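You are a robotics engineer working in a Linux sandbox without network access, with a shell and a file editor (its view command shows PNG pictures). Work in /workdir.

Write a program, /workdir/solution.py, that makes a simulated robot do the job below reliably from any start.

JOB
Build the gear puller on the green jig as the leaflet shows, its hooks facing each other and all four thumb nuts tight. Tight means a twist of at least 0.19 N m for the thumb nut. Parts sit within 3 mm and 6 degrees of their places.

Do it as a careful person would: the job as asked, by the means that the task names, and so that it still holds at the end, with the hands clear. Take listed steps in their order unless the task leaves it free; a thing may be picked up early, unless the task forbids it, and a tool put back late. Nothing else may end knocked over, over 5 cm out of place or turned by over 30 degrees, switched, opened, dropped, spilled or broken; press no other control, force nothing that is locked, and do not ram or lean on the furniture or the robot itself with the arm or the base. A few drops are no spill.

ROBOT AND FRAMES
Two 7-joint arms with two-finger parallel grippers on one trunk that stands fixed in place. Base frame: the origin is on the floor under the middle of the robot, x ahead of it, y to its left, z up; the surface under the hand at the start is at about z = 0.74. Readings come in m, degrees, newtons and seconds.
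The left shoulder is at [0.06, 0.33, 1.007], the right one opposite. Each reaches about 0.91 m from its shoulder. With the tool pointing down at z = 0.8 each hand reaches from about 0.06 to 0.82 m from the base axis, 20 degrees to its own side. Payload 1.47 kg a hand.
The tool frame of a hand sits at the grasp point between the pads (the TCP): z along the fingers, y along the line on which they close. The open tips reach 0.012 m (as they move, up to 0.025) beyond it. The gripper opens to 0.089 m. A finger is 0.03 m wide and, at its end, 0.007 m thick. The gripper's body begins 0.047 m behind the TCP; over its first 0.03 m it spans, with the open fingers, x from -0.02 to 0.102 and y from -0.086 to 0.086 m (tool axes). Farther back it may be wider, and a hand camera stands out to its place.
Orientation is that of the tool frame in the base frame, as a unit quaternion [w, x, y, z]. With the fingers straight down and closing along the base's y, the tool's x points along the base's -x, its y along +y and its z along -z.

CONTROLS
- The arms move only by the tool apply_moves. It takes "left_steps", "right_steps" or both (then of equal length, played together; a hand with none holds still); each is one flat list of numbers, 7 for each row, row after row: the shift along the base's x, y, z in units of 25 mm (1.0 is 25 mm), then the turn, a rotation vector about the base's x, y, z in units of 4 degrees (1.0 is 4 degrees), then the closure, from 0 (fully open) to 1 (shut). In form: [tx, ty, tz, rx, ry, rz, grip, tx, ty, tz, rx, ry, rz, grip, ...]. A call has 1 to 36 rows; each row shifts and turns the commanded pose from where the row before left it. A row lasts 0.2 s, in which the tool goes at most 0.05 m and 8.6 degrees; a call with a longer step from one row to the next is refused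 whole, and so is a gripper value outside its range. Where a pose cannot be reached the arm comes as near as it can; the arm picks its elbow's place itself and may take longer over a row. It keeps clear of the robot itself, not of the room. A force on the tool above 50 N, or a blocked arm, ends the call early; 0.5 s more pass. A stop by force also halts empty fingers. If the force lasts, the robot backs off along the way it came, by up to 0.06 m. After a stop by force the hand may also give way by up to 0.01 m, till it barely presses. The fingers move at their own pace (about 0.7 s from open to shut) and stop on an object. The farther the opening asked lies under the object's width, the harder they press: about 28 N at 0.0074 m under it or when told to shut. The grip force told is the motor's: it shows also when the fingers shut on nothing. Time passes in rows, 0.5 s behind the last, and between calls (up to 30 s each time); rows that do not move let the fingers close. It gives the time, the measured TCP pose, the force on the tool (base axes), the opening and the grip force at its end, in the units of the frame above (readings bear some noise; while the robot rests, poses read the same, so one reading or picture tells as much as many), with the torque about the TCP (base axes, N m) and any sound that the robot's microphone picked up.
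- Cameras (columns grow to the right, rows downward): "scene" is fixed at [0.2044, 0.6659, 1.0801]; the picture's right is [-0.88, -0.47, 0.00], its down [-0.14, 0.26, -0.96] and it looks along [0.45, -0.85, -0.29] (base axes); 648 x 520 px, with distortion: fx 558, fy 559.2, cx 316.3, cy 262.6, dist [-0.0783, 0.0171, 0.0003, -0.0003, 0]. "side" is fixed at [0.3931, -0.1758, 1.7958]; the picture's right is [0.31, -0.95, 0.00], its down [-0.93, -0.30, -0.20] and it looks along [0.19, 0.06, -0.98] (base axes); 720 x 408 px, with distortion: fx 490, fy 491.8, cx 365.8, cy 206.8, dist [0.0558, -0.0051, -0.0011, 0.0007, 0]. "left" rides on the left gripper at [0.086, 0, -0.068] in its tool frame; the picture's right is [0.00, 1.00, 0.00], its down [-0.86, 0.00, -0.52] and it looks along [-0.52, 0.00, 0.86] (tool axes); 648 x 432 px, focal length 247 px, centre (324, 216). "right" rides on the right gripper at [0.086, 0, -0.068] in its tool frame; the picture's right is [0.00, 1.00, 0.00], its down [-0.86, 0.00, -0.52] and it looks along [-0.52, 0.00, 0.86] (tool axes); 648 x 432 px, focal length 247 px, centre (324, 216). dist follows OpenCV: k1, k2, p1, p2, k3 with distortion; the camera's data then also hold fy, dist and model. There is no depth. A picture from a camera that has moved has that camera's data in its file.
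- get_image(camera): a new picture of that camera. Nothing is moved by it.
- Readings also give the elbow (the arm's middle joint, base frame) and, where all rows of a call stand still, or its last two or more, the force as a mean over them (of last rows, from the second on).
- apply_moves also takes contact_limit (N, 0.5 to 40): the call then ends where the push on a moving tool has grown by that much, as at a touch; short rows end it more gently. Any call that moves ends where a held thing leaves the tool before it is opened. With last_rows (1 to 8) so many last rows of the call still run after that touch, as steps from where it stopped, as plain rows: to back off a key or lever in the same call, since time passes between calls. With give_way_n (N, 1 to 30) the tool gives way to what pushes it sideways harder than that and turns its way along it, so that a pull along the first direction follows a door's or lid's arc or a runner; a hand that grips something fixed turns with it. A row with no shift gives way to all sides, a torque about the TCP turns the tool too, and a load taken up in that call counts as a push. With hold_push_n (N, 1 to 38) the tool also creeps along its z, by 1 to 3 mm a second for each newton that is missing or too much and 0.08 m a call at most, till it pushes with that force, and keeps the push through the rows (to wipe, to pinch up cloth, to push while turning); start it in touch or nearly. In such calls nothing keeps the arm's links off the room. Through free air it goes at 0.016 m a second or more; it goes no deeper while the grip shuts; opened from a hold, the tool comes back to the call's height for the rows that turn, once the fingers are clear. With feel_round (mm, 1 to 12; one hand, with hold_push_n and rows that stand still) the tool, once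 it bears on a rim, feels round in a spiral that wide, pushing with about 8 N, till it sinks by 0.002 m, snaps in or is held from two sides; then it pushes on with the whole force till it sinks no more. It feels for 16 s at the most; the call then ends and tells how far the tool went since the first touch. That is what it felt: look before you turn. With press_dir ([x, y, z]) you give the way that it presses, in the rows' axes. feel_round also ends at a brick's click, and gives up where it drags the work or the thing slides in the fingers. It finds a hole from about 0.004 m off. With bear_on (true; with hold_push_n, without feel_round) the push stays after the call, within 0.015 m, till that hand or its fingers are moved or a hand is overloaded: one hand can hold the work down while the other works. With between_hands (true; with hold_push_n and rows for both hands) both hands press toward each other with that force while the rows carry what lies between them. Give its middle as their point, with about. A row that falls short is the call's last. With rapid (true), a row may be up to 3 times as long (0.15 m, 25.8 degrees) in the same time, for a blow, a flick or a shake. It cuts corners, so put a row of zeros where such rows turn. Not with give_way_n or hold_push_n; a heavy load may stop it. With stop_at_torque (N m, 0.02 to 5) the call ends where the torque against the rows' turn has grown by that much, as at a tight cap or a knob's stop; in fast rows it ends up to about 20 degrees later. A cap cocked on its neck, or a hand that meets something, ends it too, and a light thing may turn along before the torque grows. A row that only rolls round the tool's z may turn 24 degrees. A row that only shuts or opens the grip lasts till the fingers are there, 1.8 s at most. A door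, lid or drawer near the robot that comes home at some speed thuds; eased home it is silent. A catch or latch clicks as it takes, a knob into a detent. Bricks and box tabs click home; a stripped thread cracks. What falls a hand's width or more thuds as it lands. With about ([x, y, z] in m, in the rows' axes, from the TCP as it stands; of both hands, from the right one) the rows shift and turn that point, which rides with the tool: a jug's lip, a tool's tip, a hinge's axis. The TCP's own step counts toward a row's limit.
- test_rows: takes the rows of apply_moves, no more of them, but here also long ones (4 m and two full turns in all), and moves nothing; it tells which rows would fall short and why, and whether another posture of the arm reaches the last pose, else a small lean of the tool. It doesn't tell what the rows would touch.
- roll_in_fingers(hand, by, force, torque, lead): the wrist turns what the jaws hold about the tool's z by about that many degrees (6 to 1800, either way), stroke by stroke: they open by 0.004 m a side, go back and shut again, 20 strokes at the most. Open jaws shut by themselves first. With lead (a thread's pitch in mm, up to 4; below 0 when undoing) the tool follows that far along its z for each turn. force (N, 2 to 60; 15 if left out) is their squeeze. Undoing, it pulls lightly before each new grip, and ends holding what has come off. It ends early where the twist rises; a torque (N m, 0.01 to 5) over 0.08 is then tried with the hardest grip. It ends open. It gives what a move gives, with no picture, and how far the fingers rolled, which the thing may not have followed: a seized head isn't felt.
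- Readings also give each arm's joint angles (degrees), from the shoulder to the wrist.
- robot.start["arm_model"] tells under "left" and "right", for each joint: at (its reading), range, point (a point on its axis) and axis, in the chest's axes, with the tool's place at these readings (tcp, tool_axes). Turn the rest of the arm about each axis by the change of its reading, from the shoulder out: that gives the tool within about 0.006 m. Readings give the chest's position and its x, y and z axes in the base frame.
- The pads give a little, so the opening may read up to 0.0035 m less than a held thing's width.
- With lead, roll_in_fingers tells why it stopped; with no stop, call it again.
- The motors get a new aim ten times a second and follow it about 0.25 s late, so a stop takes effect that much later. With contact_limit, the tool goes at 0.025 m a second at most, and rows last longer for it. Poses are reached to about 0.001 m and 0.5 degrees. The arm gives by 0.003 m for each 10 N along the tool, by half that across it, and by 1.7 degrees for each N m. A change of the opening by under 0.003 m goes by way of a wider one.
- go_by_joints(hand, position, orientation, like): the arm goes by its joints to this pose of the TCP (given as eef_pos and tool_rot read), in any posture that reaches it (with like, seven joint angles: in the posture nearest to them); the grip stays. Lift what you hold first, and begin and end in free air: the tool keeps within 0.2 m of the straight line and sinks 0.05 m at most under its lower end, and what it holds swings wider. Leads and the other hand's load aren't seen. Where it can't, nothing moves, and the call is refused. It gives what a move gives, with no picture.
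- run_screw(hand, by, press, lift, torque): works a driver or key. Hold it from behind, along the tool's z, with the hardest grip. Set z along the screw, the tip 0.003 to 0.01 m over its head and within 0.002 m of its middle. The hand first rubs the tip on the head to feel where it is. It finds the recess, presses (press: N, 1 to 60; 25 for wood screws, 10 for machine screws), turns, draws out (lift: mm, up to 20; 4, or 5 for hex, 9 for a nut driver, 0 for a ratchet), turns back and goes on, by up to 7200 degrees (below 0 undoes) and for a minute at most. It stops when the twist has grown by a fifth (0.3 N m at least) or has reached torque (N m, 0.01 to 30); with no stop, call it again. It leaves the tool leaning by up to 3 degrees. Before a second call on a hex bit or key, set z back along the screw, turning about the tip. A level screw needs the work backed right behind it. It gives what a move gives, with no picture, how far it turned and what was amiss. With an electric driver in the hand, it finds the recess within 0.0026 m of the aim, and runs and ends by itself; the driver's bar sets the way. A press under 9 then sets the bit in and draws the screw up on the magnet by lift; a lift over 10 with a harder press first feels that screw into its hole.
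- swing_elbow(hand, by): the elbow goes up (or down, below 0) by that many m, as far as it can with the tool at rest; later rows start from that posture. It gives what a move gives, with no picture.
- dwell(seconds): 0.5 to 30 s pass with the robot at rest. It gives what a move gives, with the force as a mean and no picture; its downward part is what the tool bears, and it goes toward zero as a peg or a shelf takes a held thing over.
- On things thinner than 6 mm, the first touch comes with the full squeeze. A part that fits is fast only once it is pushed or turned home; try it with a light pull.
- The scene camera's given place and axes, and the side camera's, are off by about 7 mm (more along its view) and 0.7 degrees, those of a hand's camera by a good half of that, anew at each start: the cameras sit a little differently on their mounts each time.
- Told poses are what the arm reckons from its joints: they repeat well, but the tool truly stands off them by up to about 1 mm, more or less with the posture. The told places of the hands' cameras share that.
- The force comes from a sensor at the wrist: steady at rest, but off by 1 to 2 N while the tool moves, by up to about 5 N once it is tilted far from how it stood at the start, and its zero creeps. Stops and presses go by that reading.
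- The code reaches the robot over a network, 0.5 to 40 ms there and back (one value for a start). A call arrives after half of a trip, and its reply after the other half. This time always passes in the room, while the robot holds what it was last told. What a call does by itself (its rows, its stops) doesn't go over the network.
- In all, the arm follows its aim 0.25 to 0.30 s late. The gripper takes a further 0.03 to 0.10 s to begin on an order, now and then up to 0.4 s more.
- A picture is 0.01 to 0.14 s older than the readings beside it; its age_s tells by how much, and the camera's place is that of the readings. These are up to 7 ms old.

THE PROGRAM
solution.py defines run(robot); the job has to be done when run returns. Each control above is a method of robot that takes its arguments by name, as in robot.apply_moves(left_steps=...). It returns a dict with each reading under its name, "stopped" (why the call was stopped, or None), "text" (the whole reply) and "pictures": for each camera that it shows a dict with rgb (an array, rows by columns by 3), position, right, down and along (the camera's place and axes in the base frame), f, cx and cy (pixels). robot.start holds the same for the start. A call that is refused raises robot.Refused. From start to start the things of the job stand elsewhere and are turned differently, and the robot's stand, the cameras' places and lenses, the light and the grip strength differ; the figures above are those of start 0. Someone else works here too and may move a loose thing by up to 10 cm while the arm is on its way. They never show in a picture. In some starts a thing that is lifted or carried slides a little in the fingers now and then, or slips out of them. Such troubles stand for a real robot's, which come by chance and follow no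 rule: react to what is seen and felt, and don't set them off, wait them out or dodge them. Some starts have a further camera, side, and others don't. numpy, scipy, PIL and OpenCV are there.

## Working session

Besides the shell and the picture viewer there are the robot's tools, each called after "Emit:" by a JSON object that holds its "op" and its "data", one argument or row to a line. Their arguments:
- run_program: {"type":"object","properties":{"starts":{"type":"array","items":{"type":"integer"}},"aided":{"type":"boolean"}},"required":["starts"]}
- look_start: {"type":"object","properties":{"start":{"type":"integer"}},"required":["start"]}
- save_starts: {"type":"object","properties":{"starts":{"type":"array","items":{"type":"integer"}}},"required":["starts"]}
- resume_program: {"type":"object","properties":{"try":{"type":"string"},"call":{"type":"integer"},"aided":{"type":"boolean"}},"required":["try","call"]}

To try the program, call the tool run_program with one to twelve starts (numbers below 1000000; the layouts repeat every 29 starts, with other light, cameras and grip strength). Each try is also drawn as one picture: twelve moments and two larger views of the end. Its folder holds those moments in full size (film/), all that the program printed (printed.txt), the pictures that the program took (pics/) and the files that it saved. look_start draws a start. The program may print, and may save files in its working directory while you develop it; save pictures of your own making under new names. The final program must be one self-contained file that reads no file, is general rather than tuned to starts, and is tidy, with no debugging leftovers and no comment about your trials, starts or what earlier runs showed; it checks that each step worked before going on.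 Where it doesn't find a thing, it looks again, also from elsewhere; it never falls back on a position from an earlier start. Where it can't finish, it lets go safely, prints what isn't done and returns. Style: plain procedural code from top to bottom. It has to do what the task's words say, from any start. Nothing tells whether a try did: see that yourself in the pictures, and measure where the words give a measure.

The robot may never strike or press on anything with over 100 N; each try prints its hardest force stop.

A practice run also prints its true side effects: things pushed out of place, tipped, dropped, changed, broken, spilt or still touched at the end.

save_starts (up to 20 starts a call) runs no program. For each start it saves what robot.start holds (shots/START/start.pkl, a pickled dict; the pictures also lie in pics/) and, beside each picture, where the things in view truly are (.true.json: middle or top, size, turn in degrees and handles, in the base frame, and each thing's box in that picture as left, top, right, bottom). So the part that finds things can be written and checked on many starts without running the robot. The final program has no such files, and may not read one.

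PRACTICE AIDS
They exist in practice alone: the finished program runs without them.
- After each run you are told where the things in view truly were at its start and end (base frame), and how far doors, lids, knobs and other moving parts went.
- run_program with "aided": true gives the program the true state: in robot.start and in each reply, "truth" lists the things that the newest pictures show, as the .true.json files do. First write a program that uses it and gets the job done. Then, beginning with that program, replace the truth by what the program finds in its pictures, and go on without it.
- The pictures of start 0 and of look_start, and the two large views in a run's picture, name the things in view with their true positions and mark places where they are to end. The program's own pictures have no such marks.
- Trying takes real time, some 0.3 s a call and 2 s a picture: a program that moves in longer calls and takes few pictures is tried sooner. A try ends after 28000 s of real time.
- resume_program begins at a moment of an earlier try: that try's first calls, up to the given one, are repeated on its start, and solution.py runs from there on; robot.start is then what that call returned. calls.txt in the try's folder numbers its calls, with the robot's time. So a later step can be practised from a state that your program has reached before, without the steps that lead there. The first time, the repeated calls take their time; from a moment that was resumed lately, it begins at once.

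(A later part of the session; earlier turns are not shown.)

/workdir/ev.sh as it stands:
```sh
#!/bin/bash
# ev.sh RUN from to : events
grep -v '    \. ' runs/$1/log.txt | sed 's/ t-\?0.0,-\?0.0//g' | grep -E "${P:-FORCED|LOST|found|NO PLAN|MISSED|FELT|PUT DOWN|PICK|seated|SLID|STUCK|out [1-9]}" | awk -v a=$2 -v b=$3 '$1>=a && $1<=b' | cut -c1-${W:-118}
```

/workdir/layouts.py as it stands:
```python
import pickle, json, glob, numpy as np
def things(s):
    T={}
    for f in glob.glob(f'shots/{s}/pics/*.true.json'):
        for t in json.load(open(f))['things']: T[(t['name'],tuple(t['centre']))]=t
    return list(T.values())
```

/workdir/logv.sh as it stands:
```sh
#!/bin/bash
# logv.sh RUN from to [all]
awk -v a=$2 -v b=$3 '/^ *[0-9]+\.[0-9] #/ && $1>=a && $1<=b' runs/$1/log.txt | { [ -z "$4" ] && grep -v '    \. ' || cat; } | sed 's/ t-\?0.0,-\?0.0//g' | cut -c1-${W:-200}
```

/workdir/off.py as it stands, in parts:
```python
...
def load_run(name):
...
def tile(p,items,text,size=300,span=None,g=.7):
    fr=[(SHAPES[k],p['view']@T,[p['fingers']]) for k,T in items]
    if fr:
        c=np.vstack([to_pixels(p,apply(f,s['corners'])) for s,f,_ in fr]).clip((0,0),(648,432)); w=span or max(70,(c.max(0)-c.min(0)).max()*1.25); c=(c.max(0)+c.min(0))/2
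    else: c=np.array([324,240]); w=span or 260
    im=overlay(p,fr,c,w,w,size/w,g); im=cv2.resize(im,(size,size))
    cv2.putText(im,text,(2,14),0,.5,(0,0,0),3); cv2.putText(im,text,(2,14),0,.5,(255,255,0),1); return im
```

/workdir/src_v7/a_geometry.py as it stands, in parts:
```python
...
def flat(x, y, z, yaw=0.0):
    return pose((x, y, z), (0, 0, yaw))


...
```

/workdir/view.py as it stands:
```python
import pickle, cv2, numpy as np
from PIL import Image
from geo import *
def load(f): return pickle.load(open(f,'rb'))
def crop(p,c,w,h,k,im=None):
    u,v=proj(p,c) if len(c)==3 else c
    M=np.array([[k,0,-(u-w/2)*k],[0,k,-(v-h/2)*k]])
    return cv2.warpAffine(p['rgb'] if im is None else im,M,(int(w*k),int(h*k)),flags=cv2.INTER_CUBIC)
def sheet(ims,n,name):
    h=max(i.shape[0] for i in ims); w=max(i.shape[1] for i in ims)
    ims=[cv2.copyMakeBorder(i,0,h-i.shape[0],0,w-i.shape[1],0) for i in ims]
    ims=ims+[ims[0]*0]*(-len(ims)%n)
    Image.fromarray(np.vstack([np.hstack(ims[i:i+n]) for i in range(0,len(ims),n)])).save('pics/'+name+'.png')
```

Emit:
{"op": "run_program", "data": {
  "starts": [112,113,114,115,116,117,118,119,120,121,122,123]
}}

```text
start 112: the program ran to its end; ended at 1542 s after 780 calls; force stops 0; side effects: none; picture: runs/022_start112/film.png
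truly, at the start (base frame, m): puller bolt middle [0.729, 0.27, 0.76], turned -56.0 degrees; puller bolt middle [0.516, 0.033, 0.76], turned 106.0 degrees; puller bolt middle [0.77, -0.02, 0.76], turned -147.0 degrees; puller bolt middle [0.679, 0.28, 0.76], turned -142.0 degrees; link strap middle [0.638, 0.197, 0.757], turned -84.0 degrees; link strap middle [0.69, 0.201, 0.757], turned -88.0 degrees; link strap middle [0.742, 0.204, 0.757], turned -83.0 degrees; link strap middle [0.793, 0.208, 0.757], turned -86.0 degrees; red puller yoke middle [0.794, 0.075, 0.748], turned -80.0 degrees; puller leg middle [0.754, -0.252, 0.748], turned 113.0 degrees; puller leg middle [0.63, -0.425, 0.748], turned -37.0 degrees; thumb nut middle [0.783, -0.067, 0.748], turned 121.0 degrees; thumb nut middle [0.609, -0.201, 0.748], turned 35.0 degrees; thumb nut middle [0.526, -0.217, 0.748], turned -146.0 degrees; thumb nut middle [0.558, -0.298, 0.748], turned -119.0 degrees; brass ferrule middle [0.64, 0.4, 0.747], turned -90.0 degrees
truly, at the end (base frame, m): puller bolt middle [0.74, -0.033, 0.767], turned -98.0 degrees; puller bolt middle [0.74, -0.097, 0.767], turned 81.0 degrees; puller bolt middle [0.69, -0.009, 0.767], turned -160.0 degrees; puller bolt middle [0.69, -0.121, 0.767], turned -160.0 degrees; link strap middle [0.715, -0.021, 0.754], turned 154.0 degrees; link strap middle [0.715, -0.021, 0.774], turned 153.0 degrees; link strap middle [0.715, -0.109, 0.754], turned -155.0 degrees; link strap middle [0.715, -0.109, 0.774], turned -155.0 degrees; red puller yoke middle [0.739, -0.065, 0.764], turned -89.0 degrees; puller leg middle [0.648, -0.014, 0.764], turned 90.0 degrees; puller leg middle [0.647, -0.117, 0.764], turned -89.0 degrees; thumb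 nut middle [0.69, -0.009, 0.784], turned 101.0 degrees; thumb nut middle [0.74, -0.097, 0.784], turned 1.0 degrees; thumb nut middle [0.74, -0.033, 0.784], turned -165.0 degrees; thumb nut middle [0.69, -0.121, 0.784], turned -137.0 degrees; plumb bob middle [0.592, -0.657, 0.749], turned -86.0 degrees

start 113: the program ran to its end; ended at 919 s after 513 calls; force stops 0; side effects: none; picture: runs/022_start113/film.png
truly, at the start (base frame, m): puller bolt middle [0.704, 0.161, 0.76], turned -85.0 degrees; puller bolt middle [0.467, -0.064, 0.76], turned -174.0 degrees; puller bolt middle [0.772, 0.026, 0.76], turned -126.0 degrees; puller bolt middle [0.556, -0.263, 0.76], turned 140.0 degrees; link strap middle [0.502, 0.22, 0.757], turned -110.0 degrees; link strap middle [0.55, 0.2, 0.757], turned -114.0 degrees; link strap middle [0.599, 0.181, 0.757], turned -109.0 degrees; link strap middle [0.647, 0.162, 0.757], turned -112.0 degrees; red puller yoke middle [0.654, 0.013, 0.748], turned -152.0 degrees; puller leg middle [0.684, -0.332, 0.748], turned 99.0 degrees; puller leg middle [0.412, -0.233, 0.748], turned -157.0 degrees; thumb nut middle [0.472, -0.124, 0.748], turned -97.0 degrees; thumb nut middle [0.755, -0.041, 0.748], turned -43.0 degrees; thumb nut middle [0.394, -0.104, 0.748], turned -71.0 degrees; thumb nut middle [0.563, -0.372, 0.748], turned -35.0 degrees; strap rest middle [0.575, 0.191, 0.747], turned -22.0 degrees
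truly, at the end (base frame, m): puller bolt middle [0.64, -0.083, 0.767], turned -98.0 degrees; puller bolt middle [0.59, -0.059, 0.767], turned -159.0 degrees; puller bolt middle [0.59, -0.171, 0.767], turned -159.0 degrees; puller bolt middle [0.64, -0.147, 0.767], turned 142.0 degrees; link strap middle [0.615, -0.158, 0.754], turned -154.0 degrees; link strap middle [0.616, -0.071, 0.754], turned 154.0 degrees; link strap middle [0.616, -0.158, 0.774], turned -153.0 degrees; link strap middle [0.615, -0.072, 0.774], turned 154.0 degrees; red puller yoke middle [0.639, -0.114, 0.764], turned -90.0 degrees; puller leg middle [0.547, -0.064, 0.764], turned 91.0 degrees; puller leg middle [0.547, -0.167, 0.764], turned -89.0 degrees; thumb nut middle [0.59, -0.059, 0.784], turned -109.0 degrees; thumb nut middle [0.59, -0.171, 0.784], turned -132.0 degrees; thumb nut middle [0.64, -0.083, 0.784], turned -98.0 degrees; thumb nut middle [0.64, -0.147, 0.784], turned -48.0 degrees; brass ferrule middle [0.54, 0.35, 0.747], turned -90.0 degrees

start 114: the program ran to its end; ended at 1089 s after 592 calls; force stops 0; side effects: none; picture: runs/022_start114/film.png
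truly, at the start (base frame, m): puller bolt middle [0.721, -0.021, 0.76], turned -57.0 degrees; puller bolt middle [0.393, 0.064, 0.76], turned 2.0 degrees; puller bolt middle [0.56, 0.185, 0.76], turned 120.0 degrees; puller bolt middle [0.801, -0.086, 0.76], turned 63.0 degrees; link strap middle [0.553, 0.335, 0.757], turned -87.0 degrees; link strap middle [0.605, 0.336, 0.757], turned -91.0 degrees; link strap middle [0.657, 0.337, 0.757], turned -86.0 degrees; link strap middle [0.709, 0.338, 0.757], turned -89.0 degrees; red puller yoke middle [0.689, 0.206, 0.748], turned -101.0 degrees; puller leg middle [0.718, -0.095, 0.748], turned 105.0 degrees; puller leg middle [0.654, -0.268, 0.748], turned 59.0 degrees; thumb nut middle [0.723, 0.123, 0.748], turned 169.0 degrees; thumb nut middle [0.59, -0.154, 0.748], turned 57.0 degrees; thumb nut middle [0.409, -0.064, 0.748], turned -96.0 degrees; thumb nut middle [0.454, -0.049, 0.748], turned -93.0 degrees; strap rest middle [0.631, 0.336, 0.747], turned 1.0 degrees
truly, at the end (base frame, m): puller bolt middle [0.59, 0.091, 0.767], turned -39.0 degrees; puller bolt middle [0.64, 0.067, 0.767], turned 22.0 degrees; puller bolt middle [0.64, 0.003, 0.767], turned 82.0 degrees; puller bolt middle [0.59, -0.021, 0.767], turned 79.0 degrees; link strap middle [0.615, -0.009, 0.754], turned 25.0 degrees; link strap middle [0.615, 0.079, 0.774], turned 154.0 degrees; link strap middle [0.615, 0.079, 0.754], turned -25.0 degrees; link strap middle [0.615, -0.009, 0.774], turned 25.0 degrees; red puller yoke middle [0.639, 0.035, 0.764], turned -90.0 degrees; puller leg middle [0.547, 0.086, 0.764], turned 91.0 degrees; puller leg middle [0.546, -0.017, 0.764], turned -88.0 degrees; thumb nut middle [0.64, 0.067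, 0.784], turned 128.0 degrees; thumb nut middle [0.59, 0.091, 0.784], turned 39.0 degrees; thumb nut middle [0.59, -0.021, 0.784], turned -131.0 degrees; thumb nut middle [0.64, 0.003, 0.784], turned -111.0 degrees; plumb bob middle [0.492, -0.557, 0.749], turned -86.0 degrees

start 115: the program ran to its end; ended at 1205 s after 628 calls; force stops 0; side effects: none; picture: runs/022_start115/film.png
truly, at the start (base frame, m): puller bolt middle [0.705, -0.104, 0.76], turned -93.0 degrees; puller bolt middle [0.812, 0.178, 0.76], turned -179.0 degrees; puller bolt middle [0.746, 0.114, 0.76], turned 85.0 degrees; puller bolt middle [0.514, 0.333, 0.76], turned 2.0 degrees; link strap middle [0.458, 0.245, 0.757], turned -89.0 degrees; link strap middle [0.51, 0.243, 0.757], turned -93.0 degrees; link strap middle [0.562, 0.242, 0.757], turned -88.0 degrees; link strap middle [0.614, 0.241, 0.757], turned -91.0 degrees; red puller yoke middle [0.615, 0.084, 0.748], turned -44.0 degrees; puller leg middle [0.736, -0.238, 0.748], turned 105.0 degrees; puller leg middle [0.591, -0.257, 0.748], turned 124.0 degrees; thumb nut middle [0.458, -0.034, 0.748], turned 119.0 degrees; thumb nut middle [0.437, -0.296, 0.748], turned -60.0 degrees; thumb nut middle [0.77, -0.057, 0.747], turned 71.0 degrees; thumb nut middle [0.488, -0.265, 0.748], turned -62.0 degrees; strap rest middle [0.536, 0.243, 0.747], turned -1.0 degrees
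truly, at the end (base frame, m): puller bolt middle [0.59, -0.009, 0.767], turned -98.0 degrees; puller bolt middle [0.59, -0.121, 0.767], turned 78.0 degrees; puller bolt middle [0.64, -0.097, 0.767], turned 82.0 degrees; puller bolt middle [0.64, -0.033, 0.767], turned -38.0 degrees; link strap middle [0.615, -0.021, 0.754], turned -26.0 degrees; link strap middle [0.616, -0.109, 0.774], turned 25.0 degrees; link strap middle [0.615, -0.109, 0.754], turned 25.0 degrees; link strap middle [0.615, -0.021, 0.774], turned -26.0 degrees; red puller yoke middle [0.639, -0.065, 0.764], turned -89.0 degrees; puller leg middle [0.547, -0.014, 0.764], turned 90.0 degrees; puller leg middle [0.546, -0.117, 0.764], turned -88.0 degrees; thumb nut middle [0.64, -0.033, 0.784], turned 85.0 degrees; thumb nut middle [0.64, -0.097, 0.784], turned -78.0 degrees; thumb nut middle [0.59, -0.121, 0.784], turned 2.0 degrees; thumb nut middle [0.59, -0.009, 0.784], turned -77.0 degrees; brass ferrule middle [0.54, 0.4, 0.747], turned -90.0 degrees

start 116: the program ran to its end; ended at 1085 s after 593 calls; force stops 1, the hardest at 50 N; side effects: none; picture: runs/022_start116/film.png
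truly, at the start (base frame, m): puller bolt middle [0.686, -0.264, 0.76], turned -2.0 degrees; puller bolt middle [0.654, -0.259, 0.76], turned 82.0 degrees; puller bolt middle [0.439, 0.205, 0.76], turned 164.0 degrees; puller bolt middle [0.512, -0.073, 0.76], turned 61.0 degrees; link strap middle [0.496, 0.106, 0.757], turned -74.0 degrees; link strap middle [0.546, 0.119, 0.757], turned -78.0 degrees; link strap middle [0.597, 0.132, 0.757], turned -73.0 degrees; link strap middle [0.647, 0.145, 0.757], turned -76.0 degrees; red puller yoke middle [0.841, 0.155, 0.748], turned 165.0 degrees; puller leg middle [0.743, -0.204, 0.748], turned 108.0 degrees; puller leg middle [0.739, -0.459, 0.748], turned -75.0 degrees; thumb nut middle [0.497, -0.002, 0.748], turned -75.0 degrees; thumb nut middle [0.462, -0.174, 0.748], turned 27.0 degrees; thumb nut middle [0.72, -0.092, 0.748], turned -136.0 degrees; thumb nut middle [0.521, -0.337, 0.748], turned 65.0 degrees; strap rest middle [0.572, 0.125, 0.747], turned 14.0 degrees
truly, at the end (base frame, m): puller bolt middle [0.59, -0.109, 0.767], turned 21.0 degrees; puller bolt middle [0.64, -0.133, 0.767], turned 82.0 degrees; puller bolt middle [0.59, -0.221, 0.767], turned 139.0 degrees; puller bolt middle [0.64, -0.197, 0.767], turned 21.0 degrees; link strap middle [0.615, -0.121, 0.754], turned -26.0 degrees; link strap middle [0.615, -0.121, 0.774], turned 154.0 degrees; link strap middle [0.615, -0.209, 0.754], turned -156.0 degrees; link strap middle [0.615, -0.209, 0.774], turned 25.0 degrees; red puller yoke middle [0.639, -0.165, 0.764], turned 90.0 degrees; puller leg middle [0.547, -0.113, 0.764], turned 90.0 degrees; puller leg middle [0.547, -0.217, 0.764], turned -89.0 degrees; thumb nut middle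 [0.59, -0.221, 0.784], turned -131.0 degrees; thumb nut middle [0.59, -0.109, 0.784], turned 10.0 degrees; thumb nut middle [0.64, -0.197, 0.784], turned -167.0 degrees; thumb nut middle [0.64, -0.133, 0.784], turned 52.0 degrees; longest screwdriver shank middle [0.68, 0.515, 0.814], turned -70.0 degrees

start 117: the program ran to its end; ended at 1214 s after 659 calls; force stops 0; side effects: none; picture: runs/022_start117/film.png
truly, at the start (base frame, m): puller bolt middle [0.866, 0.288, 0.76], turned 180.0 degrees; puller bolt middle [0.655, 0.082, 0.76], turned -73.0 degrees; puller bolt middle [0.363, 0.18, 0.76], turned 160.0 degrees; puller bolt middle [0.63, 0.156, 0.76], turned -29.0 degrees; link strap middle [0.626, 0.264, 0.757], turned -100.0 degrees; link strap middle [0.677, 0.253, 0.757], turned -104.0 degrees; link strap middle [0.727, 0.242, 0.757], turned -99.0 degrees; link strap middle [0.778, 0.231, 0.757], turned -102.0 degrees; red puller yoke middle [0.344, 0.034, 0.748], turned 6.0 degrees; puller leg middle [0.625, -0.18, 0.748], turned 91.0 degrees; puller leg middle [0.745, -0.003, 0.748], turned 173.0 degrees; thumb nut middle [0.71, -0.36, 0.748], turned -100.0 degrees; thumb nut middle [0.671, -0.117, 0.748], turned -8.0 degrees; thumb nut middle [0.713, -0.231, 0.748], turned 100.0 degrees; thumb nut middle [0.785, -0.152, 0.747], turned 11.0 degrees; brass ferrule middle [0.568, 0.395, 0.747], turned -90.0 degrees
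truly, at the end (base frame, m): puller bolt middle [0.59, -0.071, 0.767], turned 138.0 degrees; puller bolt middle [0.64, 0.017, 0.767], turned -98.0 degrees; puller bolt middle [0.59, 0.041, 0.767], turned -39.0 degrees; puller bolt middle [0.64, -0.047, 0.767], turned -38.0 degrees; link strap middle [0.615, -0.059, 0.754], turned -155.0 degrees; link strap middle [0.614, 0.029, 0.754], turned 154.0 degrees; link strap middle [0.615, 0.029, 0.774], turned 153.0 degrees; link strap middle [0.615, -0.059, 0.774], turned -154.0 degrees; red puller yoke middle [0.639, -0.016, 0.764], turned -90.0 degrees; puller leg middle [0.547, 0.036, 0.764], turned 90.0 degrees; puller leg middle [0.546, -0.067, 0.764], turned -88.0 degrees; thumb nut middle [0.64, 0.017, 0.784], turned -99.0 degrees; thumb nut middle [0.59, 0.041, 0.784], turned 20.0 degrees; thumb nut middle [0.64, -0.047, 0.784], turned 88.0 degrees; thumb nut middle [0.59, -0.071, 0.784], turned 35.0 degrees; plumb bob middle [0.492, -0.607, 0.749], turned -86.0 degrees

start 118: the program ran to its end; ended at 1050 s after 578 calls; force stops 0; side effects: none; picture: runs/022_start118/film.png
truly, at the start (base frame, m): puller bolt middle [0.513, 0.1, 0.76], turned -137.0 degrees; puller bolt middle [0.872, 0.189, 0.76], turned 107.0 degrees; puller bolt middle [0.42, 0.069, 0.76], turned -172.0 degrees; puller bolt middle [0.482, 0.063, 0.76], turned -160.0 degrees; link strap middle [0.497, 0.241, 0.757], turned -97.0 degrees; link strap middle [0.548, 0.233, 0.757], turned -101.0 degrees; link strap middle [0.599, 0.225, 0.757], turned -96.0 degrees; link strap middle [0.651, 0.216, 0.757], turned -99.0 degrees; red puller yoke middle [0.714, 0.022, 0.748], turned -140.0 degrees; puller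 leg middle [0.658, -0.227, 0.748], turned 96.0 degrees; puller leg middle [0.557, -0.292, 0.748], turned -11.0 degrees; thumb nut middle [0.461, -0.351, 0.748], turned -88.0 degrees; thumb nut middle [0.383, -0.056, 0.748], turned -82.0 degrees; thumb nut middle [0.798, -0.355, 0.748], turned -151.0 degrees; thumb nut middle [0.564, -0.193, 0.748], turned 24.0 degrees; strap rest middle [0.574, 0.229, 0.747], turned -9.0 degrees
truly, at the end (base frame, m): puller bolt middle [0.64, -0.097, 0.767], turned -158.0 degrees; puller bolt middle [0.59, -0.121, 0.767], turned 80.0 degrees; puller bolt middle [0.59, -0.009, 0.767], turned -160.0 degrees; puller bolt middle [0.64, -0.033, 0.767], turned 22.0 degrees; link strap middle [0.616, -0.109, 0.754], turned 25.0 degrees; link strap middle [0.615, -0.109, 0.774], turned 26.0 degrees; link strap middle [0.615, -0.02, 0.754], turned -26.0 degrees; link strap middle [0.615, -0.021, 0.774], turned -26.0 degrees; red puller yoke middle [0.639, -0.065, 0.764], turned -90.0 degrees; puller leg middle [0.546, -0.013, 0.764], turned 90.0 degrees; puller leg middle [0.546, -0.117, 0.764], turned -88.0 degrees; thumb nut middle [0.64, -0.097, 0.784], turned -105.0 degrees; thumb nut middle [0.59, -0.009, 0.784], turned -132.0 degrees; thumb nut middle [0.59, -0.121, 0.784], turned 177.0 degrees; thumb nut middle [0.64, -0.033, 0.784], turned 13.0 degrees; plumb bob middle [0.492, -0.657, 0.749], turned -86.0 degrees

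start 119: the program ran to its end; ended at 952 s after 521 calls; force stops 0; side effects: none; picture: runs/022_start119/film.png
truly, at the start (base frame, m): puller bolt middle [0.588, -0.173, 0.76], turned 165.0 degrees; puller bolt middle [0.698, -0.175, 0.76], turned 171.0 degrees; puller bolt middle [0.711, 0.256, 0.76], turned -51.0 degrees; puller bolt middle [0.887, 0.228, 0.76], turned 94.0 degrees; link strap middle [0.484, 0.243, 0.757], turned -102.0 degrees; link strap middle [0.535, 0.23, 0.757], turned -106.0 degrees; link strap middle [0.585, 0.218, 0.757], turned -101.0 degrees; link strap middle [0.636, 0.206, 0.757], turned -104.0 degrees; red puller yoke middle [0.764, 0.01, 0.748], turned -13.0 degrees; puller leg middle [0.707, -0.232, 0.748], turned 75.0 degrees; puller leg middle [0.665, -0.331, 0.748], turned -103.0 degrees; thumb nut middle [0.629, 0.047, 0.748], turned -72.0 degrees; thumb nut middle [0.754, -0.313, 0.748], turned 79.0 degrees; thumb nut middle [0.58, 0.058, 0.748], turned 96.0 degrees; thumb nut middle [0.74, -0.133, 0.748], turned -174.0 degrees; strap rest middle [0.56, 0.224, 0.747], turned -14.0 degrees
truly, at the end (base frame, m): puller bolt middle [0.69, -0.097, 0.767], turned 141.0 degrees; puller bolt middle [0.64, -0.009, 0.767], turned -159.0 degrees; puller bolt middle [0.69, -0.033, 0.767], turned -98.0 degrees; puller bolt middle [0.64, -0.121, 0.767], turned 80.0 degrees; link strap middle [0.665, -0.109, 0.754], turned -155.0 degrees; link strap middle [0.665, -0.021, 0.754], turned 154.0 degrees; link strap middle [0.665, -0.021, 0.774], turned -27.0 degrees; link strap middle [0.665, -0.109, 0.774], turned -155.0 degrees; red puller yoke middle [0.689, -0.065, 0.764], turned -90.0 degrees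; puller leg middle [0.597, -0.014, 0.764], turned 90.0 degrees; puller leg middle [0.597, -0.117, 0.764], turned -89.0 degrees; thumb nut middle [0.64, -0.121, 0.784], turned -161.0 degrees; thumb nut middle [0.69, -0.033, 0.784], turned 82.0 degrees; thumb nut middle [0.64, -0.009, 0.784], turned 67.0 degrees; thumb nut middle [0.69, -0.097, 0.784], turned 153.0 degrees; plumb bob middle [0.542, -0.657, 0.749], turned -86.0 degrees

start 120: the program ran to its end; ended at 1123 s after 613 calls; force stops 0; side effects: none; picture: runs/022_start120/film.png
truly, at the start (base frame, m): puller bolt middle [0.456, 0.095, 0.76], turned -113.0 degrees; puller bolt middle [0.504, -0.164, 0.76], turned 147.0 degrees; puller bolt middle [0.722, -0.056, 0.76], turned -14.0 degrees; puller bolt middle [0.625, -0.176, 0.76], turned 178.0 degrees; link strap middle [0.529, 0.198, 0.757], turned -66.0 degrees; link strap middle [0.578, 0.217, 0.757], turned -70.0 degrees; link strap middle [0.626, 0.236, 0.757], turned -65.0 degrees; link strap middle [0.674, 0.255, 0.757], turned -68.0 degrees; red puller yoke middle [0.677, 0.062, 0.748], turned -115.0 degrees; puller leg middle [0.705, -0.255, 0.748], turned 79.0 degrees; puller leg middle [0.575, -0.263, 0.748], turned -75.0 degrees; thumb nut middle [0.467, 0.026, 0.748], turned 32.0 degrees; thumb nut middle [0.836, -0.34, 0.748], turned 75.0 degrees; thumb nut middle [0.797, -0.136, 0.748], turned 51.0 degrees; thumb nut middle [0.666, -0.371, 0.748], turned 8.0 degrees; longest screwdriver shank middle [0.68, 0.615, 0.814], turned -70.0 degrees
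truly, at the end (base frame, m): puller bolt middle [0.64, -0.033, 0.767], turned -98.0 degrees; puller bolt middle [0.64, -0.097, 0.767], turned 142.0 degrees; puller bolt middle [0.59, -0.121, 0.767], turned -41.0 degrees; puller bolt middle [0.59, -0.009, 0.767], turned -159.0 degrees; link strap middle [0.615, -0.021, 0.754], turned -26.0 degrees; link strap middle [0.615, -0.021, 0.774], turned -26.0 degrees; link strap middle [0.615, -0.109, 0.754], turned 25.0 degrees; link strap middle [0.615, -0.108, 0.774], turned 25.0 degrees; red puller yoke middle [0.639, -0.065, 0.764], turned -89.0 degrees; puller leg middle [0.547, -0.014, 0.764], turned 91.0 degrees; puller leg middle [0.547, -0.117, 0.764], turned -88.0 degrees; thumb nut middle [0.64, -0.033, 0.784], turned 3.0 degrees; thumb nut middle [0.59, -0.009, 0.784], turned 55.0 degrees; thumb nut middle [0.59, -0.121, 0.784], turned 16.0 degrees; thumb nut middle [0.64, -0.097, 0.784], turned -7.0 degrees; brass ferrule middle [0.54, 0.4, 0.747], turned -90.0 degrees

start 121: the program ran to its end; ended at 1051 s after 576 calls; force stops 0; side effects: none; picture: runs/022_start121/film.png
truly, at the start (base frame, m): puller bolt middle [0.693, 0.265, 0.76], turned 11.0 degrees; puller bolt middle [0.471, 0.057, 0.76], turned 14.0 degrees; puller bolt middle [0.789, 0.145, 0.76], turned 107.0 degrees; puller bolt middle [0.616, -0.118, 0.76], turned -4.0 degrees; link strap middle [0.476, 0.202, 0.757], turned -89.0 degrees; link strap middle [0.528, 0.202, 0.757], turned -93.0 degrees; link strap middle [0.58, 0.201, 0.757], turned -88.0 degrees; link strap middle [0.632, 0.2, 0.757], turned -91.0 degrees; red puller yoke middle [0.734, 0.025, 0.748], turned -154.0 degrees; puller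 leg middle [0.693, -0.186, 0.748], turned 95.0 degrees; puller leg middle [0.516, -0.308, 0.748], turned -127.0 degrees; thumb nut middle [0.649, -0.284, 0.748], turned 101.0 degrees; thumb nut middle [0.73, -0.106, 0.748], turned 86.0 degrees; thumb nut middle [0.758, -0.266, 0.748], turned 4.0 degrees; thumb nut middle [0.779, -0.126, 0.748], turned -68.0 degrees; strap rest middle [0.554, 0.201, 0.747], turned -1.0 degrees
truly, at the end (base frame, m): puller bolt middle [0.59, 0.041, 0.767], turned -39.0 degrees; puller bolt middle [0.64, 0.017, 0.767], turned 22.0 degrees; puller bolt middle [0.59, -0.071, 0.767], turned 79.0 degrees; puller bolt middle [0.64, -0.047, 0.767], turned 22.0 degrees; link strap middle [0.615, 0.029, 0.754], turned -26.0 degrees; link strap middle [0.614, 0.029, 0.774], turned -26.0 degrees; link strap middle [0.615, -0.059, 0.754], turned 25.0 degrees; link strap middle [0.615, -0.059, 0.774], turned 27.0 degrees; red puller yoke middle [0.639, -0.015, 0.764], turned -90.0 degrees; puller leg middle [0.547, 0.036, 0.764], turned 90.0 degrees; puller leg middle [0.548, -0.067, 0.764], turned -89.0 degrees; thumb nut middle [0.64, -0.047, 0.784], turned 103.0 degrees; thumb nut middle [0.64, 0.017, 0.784], turned 75.0 degrees; thumb nut middle [0.59, 0.041, 0.784], turned 15.0 degrees; thumb nut middle [0.59, -0.071, 0.784], turned -114.0 degrees; plumb bob middle [0.492, -0.607, 0.749], turned -86.0 degrees

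start 122: the program ran to its end; ended at 1820 s after 1045 calls; force stops 0; side effects: none; picture: runs/022_start122/film.png
truly, at the start (base frame, m): puller bolt middle [0.739, 0.246, 0.76], turned -28.0 degrees; puller bolt middle [0.477, 0.066, 0.76], turned 92.0 degrees; puller bolt middle [0.428, -0.103, 0.76], turned 123.0 degrees; puller bolt middle [0.517, -0.256, 0.76], turned -21.0 degrees; link strap middle [0.634, 0.173, 0.757], turned -89.0 degrees; link strap middle [0.686, 0.172, 0.757], turned -93.0 degrees; link strap middle [0.738, 0.171, 0.757], turned -88.0 degrees; link strap middle [0.79, 0.171, 0.757], turned -91.0 degrees; red puller yoke middle [0.634, 0.028, 0.748], turned 36.0 degrees; puller leg middle [0.736, -0.248, 0.748], turned 93.0 degrees; puller leg middle [0.81, -0.342, 0.748], turned 162.0 degrees; thumb nut middle [0.763, -0.055, 0.748], turned -124.0 degrees; thumb nut middle [0.662, -0.363, 0.748], turned 49.0 degrees; thumb nut middle [0.793, -0.124, 0.748], turned 177.0 degrees; thumb nut middle [0.668, -0.456, 0.748], turned -145.0 degrees; brass ferrule middle [0.618, 0.295, 0.747], turned -90.0 degrees
truly, at the end (base frame, m): puller bolt middle [0.64, -0.171, 0.767], turned -90.0 degrees; puller bolt middle [0.662, -0.038, 0.772], turned -1.0 degrees; puller bolt middle [0.69, -0.147, 0.767], turned 78.0 degrees; puller bolt middle [0.691, -0.084, 0.769], turned -34.0 degrees; link strap middle [0.676, -0.06, 0.758], turned -58.0 degrees; link strap middle [0.686, -0.045, 0.772], turned -16.0 degrees; link strap middle [0.665, -0.158, 0.754], turned -155.0 degrees; link strap middle [0.665, -0.159, 0.774], turned -155.0 degrees; red puller yoke middle [0.689, -0.115, 0.765], turned -91.0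 degrees; puller leg middle [0.62, -0.047, 0.772], turned 96.0 degrees; puller leg middle [0.598, -0.167, 0.765], turned -88.0 degrees; thumb nut middle [0.626, -0.255, 0.748], turned -82.0 degrees; thumb nut middle [0.691, -0.148, 0.784], turned 24.0 degrees; thumb nut middle [0.793, -0.124, 0.748], turned 177.0 degrees; thumb nut middle [0.691, -0.084, 0.782], turned -75.0 degrees; brass ferrule middle [0.59, 0.35, 0.747], turned -90.0 degrees
Not done: these parts aren't in place: nut, nut
Not done: the full twist wasn't felt on 1 of the nuts.

start 123: the program ran to its end; ended at 1062 s after 565 calls; force stops 0; side effects: none; picture: runs/022_start123/film.png
truly, at the start (base frame, m): puller bolt middle [0.748, -0.104, 0.76], turned -152.0 degrees; puller bolt middle [0.783, 0.325, 0.76], turned 134.0 degrees; puller bolt middle [0.558, 0.421, 0.76], turned -35.0 degrees; puller bolt middle [0.679, -0.086, 0.76], turned -139.0 degrees; link strap middle [0.574, 0.339, 0.757], turned -95.0 degrees; link strap middle [0.625, 0.333, 0.757], turned -99.0 degrees; link strap middle [0.677, 0.326, 0.757], turned -94.0 degrees; link strap middle [0.728, 0.319, 0.757], turned -97.0 degrees; red puller yoke middle [0.662, 0.204, 0.748], turned -107.0 degrees; puller leg middle [0.713, -0.158, 0.748], turned 80.0 degrees; puller leg middle [0.682, -0.262, 0.748], turned -43.0 degrees; thumb nut middle [0.626, -0.093, 0.748], turned -41.0 degrees; thumb nut middle [0.454, -0.142, 0.748], turned 171.0 degrees; thumb nut middle [0.808, 0.032, 0.748], turned -44.0 degrees; thumb nut middle [0.8, -0.046, 0.748], turned 70.0 degrees; longest screwdriver shank middle [0.73, 0.715, 0.814], turned -70.0 degrees
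truly, at the end (base frame, m): puller bolt middle [0.64, 0.091, 0.767], turned -159.0 degrees; puller bolt middle [0.69, 0.003, 0.767], turned 81.0 degrees; puller bolt middle [0.69, 0.067, 0.767], turned -98.0 degrees; puller bolt middle [0.64, -0.021, 0.767], turned -161.0 degrees; link strap middle [0.665, 0.08, 0.774], turned 154.0 degrees; link strap middle [0.665, 0.079, 0.754], turned 155.0 degrees; link strap middle [0.666, -0.009, 0.774], turned -154.0 degrees; link strap middle [0.665, -0.008, 0.754], turned -155.0 degrees; red puller yoke middle [0.689, 0.035, 0.764], turned -89.0 degrees; puller leg middle [0.597, 0.086, 0.764], turned 91.0 degrees; puller leg middle [0.597, -0.017, 0.764], turned -88.0 degrees; thumb nut middle [0.69, 0.067, 0.784], turned -70.0 degrees; thumb nut middle [0.69, 0.003, 0.784], turned 136.0 degrees; thumb nut middle [0.64, -0.021, 0.784], turned -64.0 degrees; thumb nut middle [0.64, 0.091, 0.784], turned 54.0 degrees; plumb bob middle [0.542, -0.557, 0.749], turned -86.0 degrees
```

```bash
cd /workdir; P="yoke|REVERSED|LOST|STUCK|MISSED|FELT|GONE" W=170 ./ev.sh 022_start116 0 9999 | head -30; grep -n "force" runs/022_start116/log.txt | grep -v torque | cut -c1-220 | head -5; echo; P="LOST|found|NO PLAN|MISSED|FELT|PUT DOWN|PICK|seated|SLID|STUCK|out [1-9]|STROKE|GONE" W=130 ./ev.sh 022_start122 480 1900 | head -60
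```

```text
  63.3 #11 found yoke 0.76 (841.5 154.0 740.0 y-104.6)
 215.0 #28 FELT ['clock: 215.0', "left joints allow a turn about the tool's z of: [110.0, -240.0]", 'the left tool went since the first touch: [-0.0002, -0.0001, -0.0037]
 285.6 #35 PICK yoke left False 55.3 (806.2 163.2 771.4 y-14.6 t-28.9,7.3) 0.0345 0.002
 297.2 #36 check yoke 0.664 [0.66] (841.5 154.0 740.0 y-104.8) was yoke (841.5 154.0 740.0 y-104.6)
 304.0 #36 PUT DOWN yoke (373.5 -85.6 740.0 y180.0) (373.5 -48.9 770.8 y-90.0 t0.0,30.0)
 309.6 #36 STUCK stopped in row 24 (left hand): the force on the tool passed its limit at 50 N (the readings are from after the stop); the commanded pose is now the measu
 321.6 #36 PICK yoke right True 10.9 (373.5 -85.6 755.5 y180.0) 0.0889 0.0015
 336.7 #37 check yoke 0.0519 [0.05] (372.4 -88.2 740.0 y179.6) was yoke (373.5 -85.6 740.0 y180.0)
 336.7 #37 LOOK NEAR ['yoke'] [0.37 -0.09]
 352.0 #40 found yoke 0.768 (373.0 -19.1 740.0 y179.7)
 352.0 #40 PICK yoke right True 12 (373.0 -19.1 755.5 y179.7) 0.0889 0.0015
 364.5 #41 check yoke 0.604 [0.6] (373.1 -19.2 740.0 y179.7) was yoke (373.0 -19.1 740.0 y179.7)
 371.4 #41 SEAT yoke 0.177 (639.2 -165.8 770.7 y-0.1)
 377.6 #42 held yoke 0.421 0.487 2.26 (1.0 0.6 14.4 y-0.5 t1.6,-0.2) was (-0.1 -0.0 14.7 y0.0) op 83.9
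 386.9 #43 seated yoke 0.507 (0.1 -0.5 0.0 y0.5)
 421.5 #47 MISSED 0
97:  97.0 #13    . r rows 9 {'contact_limit': 4} (639.6 -133.0 791.9 y13.8 t-0.0,0.0) F [0.30 0.10 0.10] M [0.00 0.00 0.00] op 7.4 27.8 stopped in row 8 (right hand): the force on the tool changed  
138: 131.6 #19    . r rows 9 {'contact_limit': 4} (639.1 -197.4 792.1 y-8.7 t-0.1,0.0) F [0.50 0.30 0.50] M [-0.03 0.04 0.01] op 7.4 27.8 stopped in row 9 (right hand): the force on the tool changed  
180: 167.7 #25    . r rows 9 {'contact_limit': 4} (589.8 -109.6 792.1 y31.7 t-0.1,-0.0) F [0.40 0.40 0.30] M [-0.04 0.06 0.01] op 7.4 27.7 stopped in row 9 (right hand): the force on the tool changed  
207: 197.9 #28    . l rows 9 {'contact_limit': 4} (590.4 -215.8 794.6 y-94.3 t1.2,17.9) F [0.20 0.40 0.70] M [-0.06 -0.04 0.02] op 7.4 28.3 stopped in row 6 (left hand): the force on the tool changed   
213: 217.1 #28    . l rows 3 {'contact_limit': 4} (590.1 -216.0 791.0 y-95.7 t1.5,18.7) F [3.2 -2.0 -0.20] M [-0.13 -0.18 0.02] op 7.4 28.1 stopped in row 3 (left hand): the force on the tool changed   

 578.2 #64 found strap 0.573 (631.5 12.7 740.0 y54.8)
 578.2 #64 PICK strap right True 3.38 (631.5 12.7 765.2 y54.8) 0.032 0.0002
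 604.6 #65 LOST strap
 618.6 #68 found strap 0.685 (648.9 -71.5 776.9 y33.1 t0.3,-0.5)
 618.6 #68 PICK strap right False 35.2 (674.1 -55.3 802.1 y33.1 t0.3,-0.5) 0.032 0.0002
 633.0 #69 MISSED 0
 635.5 #69 PICK strap right False 36 (649.3 -71.6 789.9 y-56.8 t0.3,-0.5) 0.087 -0.004
 653.8 #73 found strap 0.61 (647.5 -93.5 766.8 y21.5 t-12.0,-23.3)
 653.8 #73 PICK strap right False 78.8 (641.6 -99.8 787.3 y-71.0 t-21.8,-0.9) 0.08 0.0002
 670.9 #74 MISSED 0
 674.0 #74 PICK strap right False 84.2 (640.7 -98.9 788.6 y-75.1 t-25.6,10.2) 0.08 0.0002
 690.3 #78 found strap 0.753 (620.1 -98.3 752.0 y6.8)
 690.3 #78 PICK strap right False 35.3 (590.4 -101.9 777.2 y6.8) 0.032 0.0002
 706.7 #79 PUT DOWN strap (624.9 44.9 740.0 y30.0) (598.5 29.7 765.8 y30.0)
 717.2 #79 PICK strap right True 0.151 (624.9 44.9 765.2 y30.0) 0.032 0.0002
 740.5 #82 seated strap 0.681 (0.2 -0.1 0.0 y0.2)
 740.5 #82 PICK nut right True 0.114 (662.0 -362.7 768.4 y0.0) 0.0355 0.0035
 755.9 #83 LOST nut
 772.2 #86 found nut 0.748 (671.4 -255.8 740.0 y-0.7)
 772.2 #86 PICK nut right True 0.115 (667.5 -455.8 768.4 y-14.9) 0.0355 0.0035
 812.9 #88 FELT ['clock: 812.9', "right joints allow a turn about the tool's z of: [180.0, -200.0]", 'the right tool went since th
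 815.0 #88 STROKE 318 24
1051.8 #89 seated nut 0.742 (1.5 0.2 0.0 y0.0)
1051.8 #89 PICK nut right True 0.107 (671.4 -255.8 768.4 y14.3) 0.0355 0.0035
1069.3 #91 STROKE 318 24
1398.3 #92 seated nut 0.676 (0.3 -1.5 0.0 y-0.1)
1398.3 #92 PICK nut right False 30.3 (759.1 -56.3 769.1 y14.7 t-11.6,-3.0) 0.0355 0.0015
1408.9 #93 PUT DOWN nut (625.0 -254.2 740.0 y0.0) (621.0 -255.3 769.5 y15.0 t-11.6,-3.1)
1419.5 #93 PICK nut right True 0.134 (625.0 -254.2 768.4 y15.0) 0.0355 0.0035
1429.7 #94 LOST nut
1446.3 #97 found nut 0.776 (624.1 -256.8 740.0 y-0.2)
1446.3 #97 PICK nut right True 0.135 (624.1 -256.8 768.4 y14.8) 0.0355 0.0035
1468.4 #99 PUT DOWN upturned nut (625.6 -254.8 740.0 y0.0) (625.5 -254.8 768.3 y15.0)
1478.4 #99 PICK upturned nut right True 2.23 (625.6 -254.8 776.8 y15.0) 0.0281 0.0118
1479.3 #100 PICK nut right True 0.129 (625.9 -254.8 768.4 y0.1) 0.0355 0.0035
1497.7 #102 PUT DOWN upturned nut (625.7 -254.1 740.0 y30.0) (625.6 -254.1 768.5 y30.0)
1507.1 #102 PICK upturned nut right True 2.22 (625.7 -254.1 776.8 y15.0) 0.0281 0.0118
1510.4 #103 PICK nut right True 0.126 (625.9 -254.1 768.4 y15.1) 0.0355 0.0035
1526.4 #105 PUT DOWN upturned nut (625.8 -254.3 740.0 y30.0) (625.5 -254.4 767.4 y15.0)
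1535.9 #105 PICK upturned nut right True 2.22 (625.8 -254.3 776.8 y15.0) 0.0281 0.0118
1537.4 #106 PICK nut right True 0.126 (626.2 -254.9 768.4 y14.9) 0.0355 0.0035
1553.3 #108 PUT DOWN upturned nut (625.7 -254.7 740.0 y30.0) (626.2 -254.5 767.8 y15.0)
1563.2 #108 PICK upturned nut right True 2.23 (625.7 -254.7 776.8 y15.0) 0.0281 0.0118
1565.0 #109 PICK nut right True 0.128 (626.2 -254.8 768.4 y15.0) 0.0355 0.0035
1581.6 #111 PUT DOWN upturned nut (625.7 -254.5 740.0 y30.0) (625.2 -254.6 767.1 y15.0)
1591.8 #111 PICK upturned nut right True 2.23 (625.7 -254.5 776.8 y15.0) 0.0281 0.0118
1593.2 #112 PICK nut right True 0.127 (625.8 -254.0 768.4 y15.0) 0.0355 0.0035
1609.3 #114 PUT DOWN upturned nut (625.7 -254.1 740.0 y30.0) (625.7 -254.1 767.8 y15.0)
1619.2 #114 PICK upturned nut right True 2.22 (625.7 -254.1 776.8 y15.0) 0.0281 0.0118
1620.8 #115 PICK nut right True 0.126 (626.0 -254.0 768.4 y15.1) 0.0355 0.0035
1637.3 #117 PUT DOWN upturned nut (625.8 -254.5 740.0 y30.0) (625.9 -254.5 768.5 y15.0)
1647.1 #117 PICK upturned nut right True 2.23 (625.8 -254.5 776.8 y15.0) 0.0281 0.0118
1648.1 #118 PICK nut right True 0.126 (625.6 -254.7 768.4 y14.8) 0.0355 0.0035
1664.4 #120 PUT DOWN upturned nut (625.8 -255.1 740.0 y30.0) (625.9 -255.0 767.5 y15.0)
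1674.2 #120 PICK upturned nut right True 2.23 (625.8 -255.1 776.8 y15.0) 0.0281 0.0118
1675.7 #121 PICK nut right True 0.131 (625.8 -255.2 768.4 y0.0) 0.0355 0.0035
1694.2 #123 PUT DOWN upturned nut (625.7 -254.7 740.0 y60.0) (625.5 -254.7 767.9 y30.0)
1703.8 #123 PICK upturned nut right True 2.23 (625.7 -254.7 776.8 y15.0) 0.0281 0.0118
1707.1 #124 PICK nut right True 0.129 (625.6 -255.0 768.4 y15.0) 0.0355 0.0035
1723.1 #126 PUT DOWN upturned nut (625.9 -254.2 740.0 y60.0) (625.6 -254.3 767.9 y15.0)
```

View /workdir/runs/022_start116/film.png

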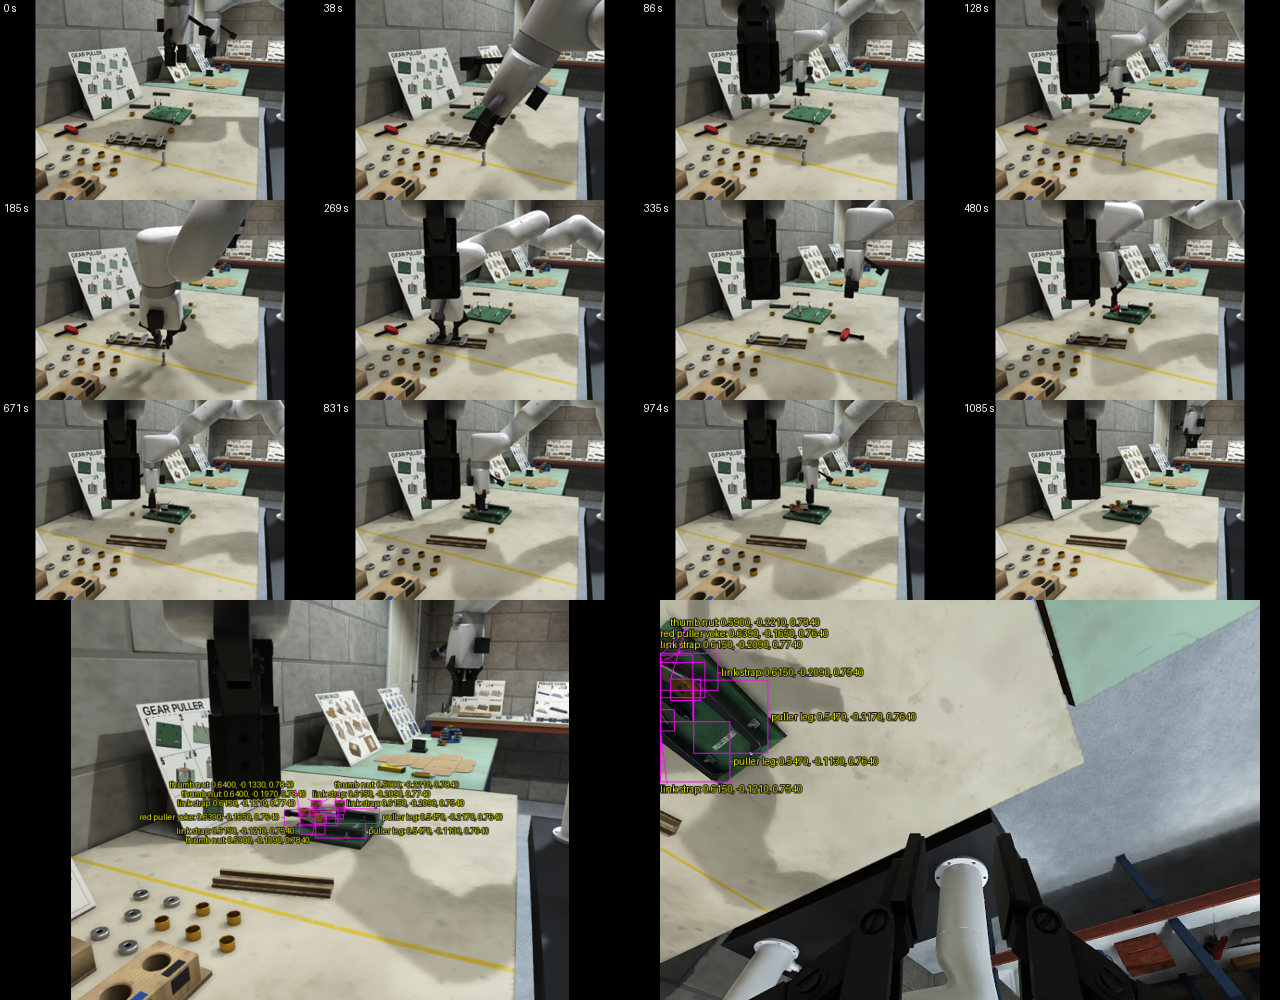

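```bash
cd /workdir && W=175 ./logv.sh 022_start116 297 323 all | grep -v "miss "; python3 - <<'E'
exec(open('/workdir/off.py').read())
get,views=load_run('022_start116'); n=get.count
ims=[tile(get(i),[('yoke',get.jig@flat(.0645,0,.004))] if 0 else [],'#%d'%i,420,330) for i in (36,43,n-1)]
get,views=load_run('022_start122')
ims+=[tile(get(i),[],'122 #%d'%i,420,330) for i in (64,65,69,74,79,82)]
sheet(ims,3,'m')
E
```

```text
 297.2 #35    . l rows 4  (806.4 163.7 825.8 y-14.5 t-29.0,7.2) F [-0.20 -0.80 0.30] M [0.07 -0.03 0.06] op 60.5 0.1   
 297.2 #36 check yoke 0.664 [0.66] (841.5 154.0 740.0 y-104.8) was yoke (841.5 154.0 740.0 y-104.6)
 298.3 #36    . l rows 1  (806.1 163.7 825.3 y-14.5 t-28.9,7.1) F [-0.20 -0.90 -0.10] M [0.09 -0.05 0.07] op 34.3 0   
 301.1 #36    . l rows 11 {'contact_limit': 5} (805.9 163.2 770.5 y-15.0 t-28.8,7.4) F [-0.40 -0.90 -0.30] M [0.09 -0.09 0.08] op 34.3 0   
 302.2 #36    . l rows 1  (806.0 163.2 770.8 y-15.0 t-28.8,7.4) F [-0.10 -0.70 0.30] M [0.12 -0.05 0.07] op 25.0 27.9   
 302.2 #36    out 0
 304.0 #36    . l rows 5  (806.1 163.2 824.4 y-15.0 t-28.7,7.4) F [-0.10 -0.70 -2.7] M [0.11 0.02 0.06] op 19.9 28   
 304.0 #36 PUT DOWN yoke (373.5 -85.6 740.0 y180.0) (373.5 -48.9 770.8 y-90.0 t0.0,30.0)
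 309.6 #36    . l rows 24  (379.3 -57.8 838.1 y-91.0 t-0.7,31.3) F [-0.10 0.60 -2.1] M [-0.13 0.07 -0.01] op 21.1 27.8 stopped in row 24 (left hand): the force on the tool pas
 309.6 #36 STUCK stopped in row 24 (left hand): the force on the tool passed its limit at 50 N (the readings are from after the stop); the commanded pose is now the measured o
 311.0 #36    . l rows 4  (379.4 -56.5 929.9 y-91.0 t-0.7,31.3) F [0.30 0.10 -3.6] M [-0.10 0.01 -0.02] op 21.1 28.3  {'stops so far': '1, the hardest at 50 N'} 
 314.2 #36    . l joints (373.5 -49.3 929.3 y-89.8 t-0.0,30.0) F [0.40 0.50 -3.6] M [-0.13 0.03 -0.02] op 21.1 27.9  {'stops so far': '1, the hardest at 50 N'} 
 315.8 #36    . l rows 5  (373.0 -50.2 801.7 y-90.1 t-0.1,30.1) F [0.30 -0.70 -1.9] M [-0.04 0.05 -0.01] op 21.1 28  {'stops so far': '1, the hardest at 50 N'} 
 318.0 #36    . l rows 7 {'contact_limit': 6} (373.6 -48.9 778.1 y-89.8 t-0.0,30.0) F [0.40 0.10 0.20] M [-0.02 0.02 -0.04] op 21.5 28 stopped in row 7 (left hand): the force 
 319.2 #36    . l rows 13 {'contact_limit': 3} (373.6 -48.9 778.1 y-89.8 t-0.0,30.0) F [0.50 0.10 -0.40] M [-0.13 0.07 0.00] op 21.5 27.2 stopped in row 3 (left hand): the for
 319.2 #36 touch 7.3
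 320.2 #36    . l rows 1  (373.5 -48.9 778.1 y-89.8 t-0.0,30.0) F [0.70 0.60 -0.50] M [-0.12 0.07 -0.04] op 34.7 0.1  {'stops so far': '1, the hardest at 50 N'} 
 321.6 #36    . l rows 4  (373.3 -48.7 817.4 y-89.8 t-0.1,29.9) F [0.60 0.50 -0.10] M [-0.08 0.06 -0.04] op 34.7 0  {'stops so far': '1, the hardest at 50 N'} 
 321.6 #36 PICK yoke right True 10.9 (373.5 -85.6 755.5 y180.0) 0.0889 0.0015
```

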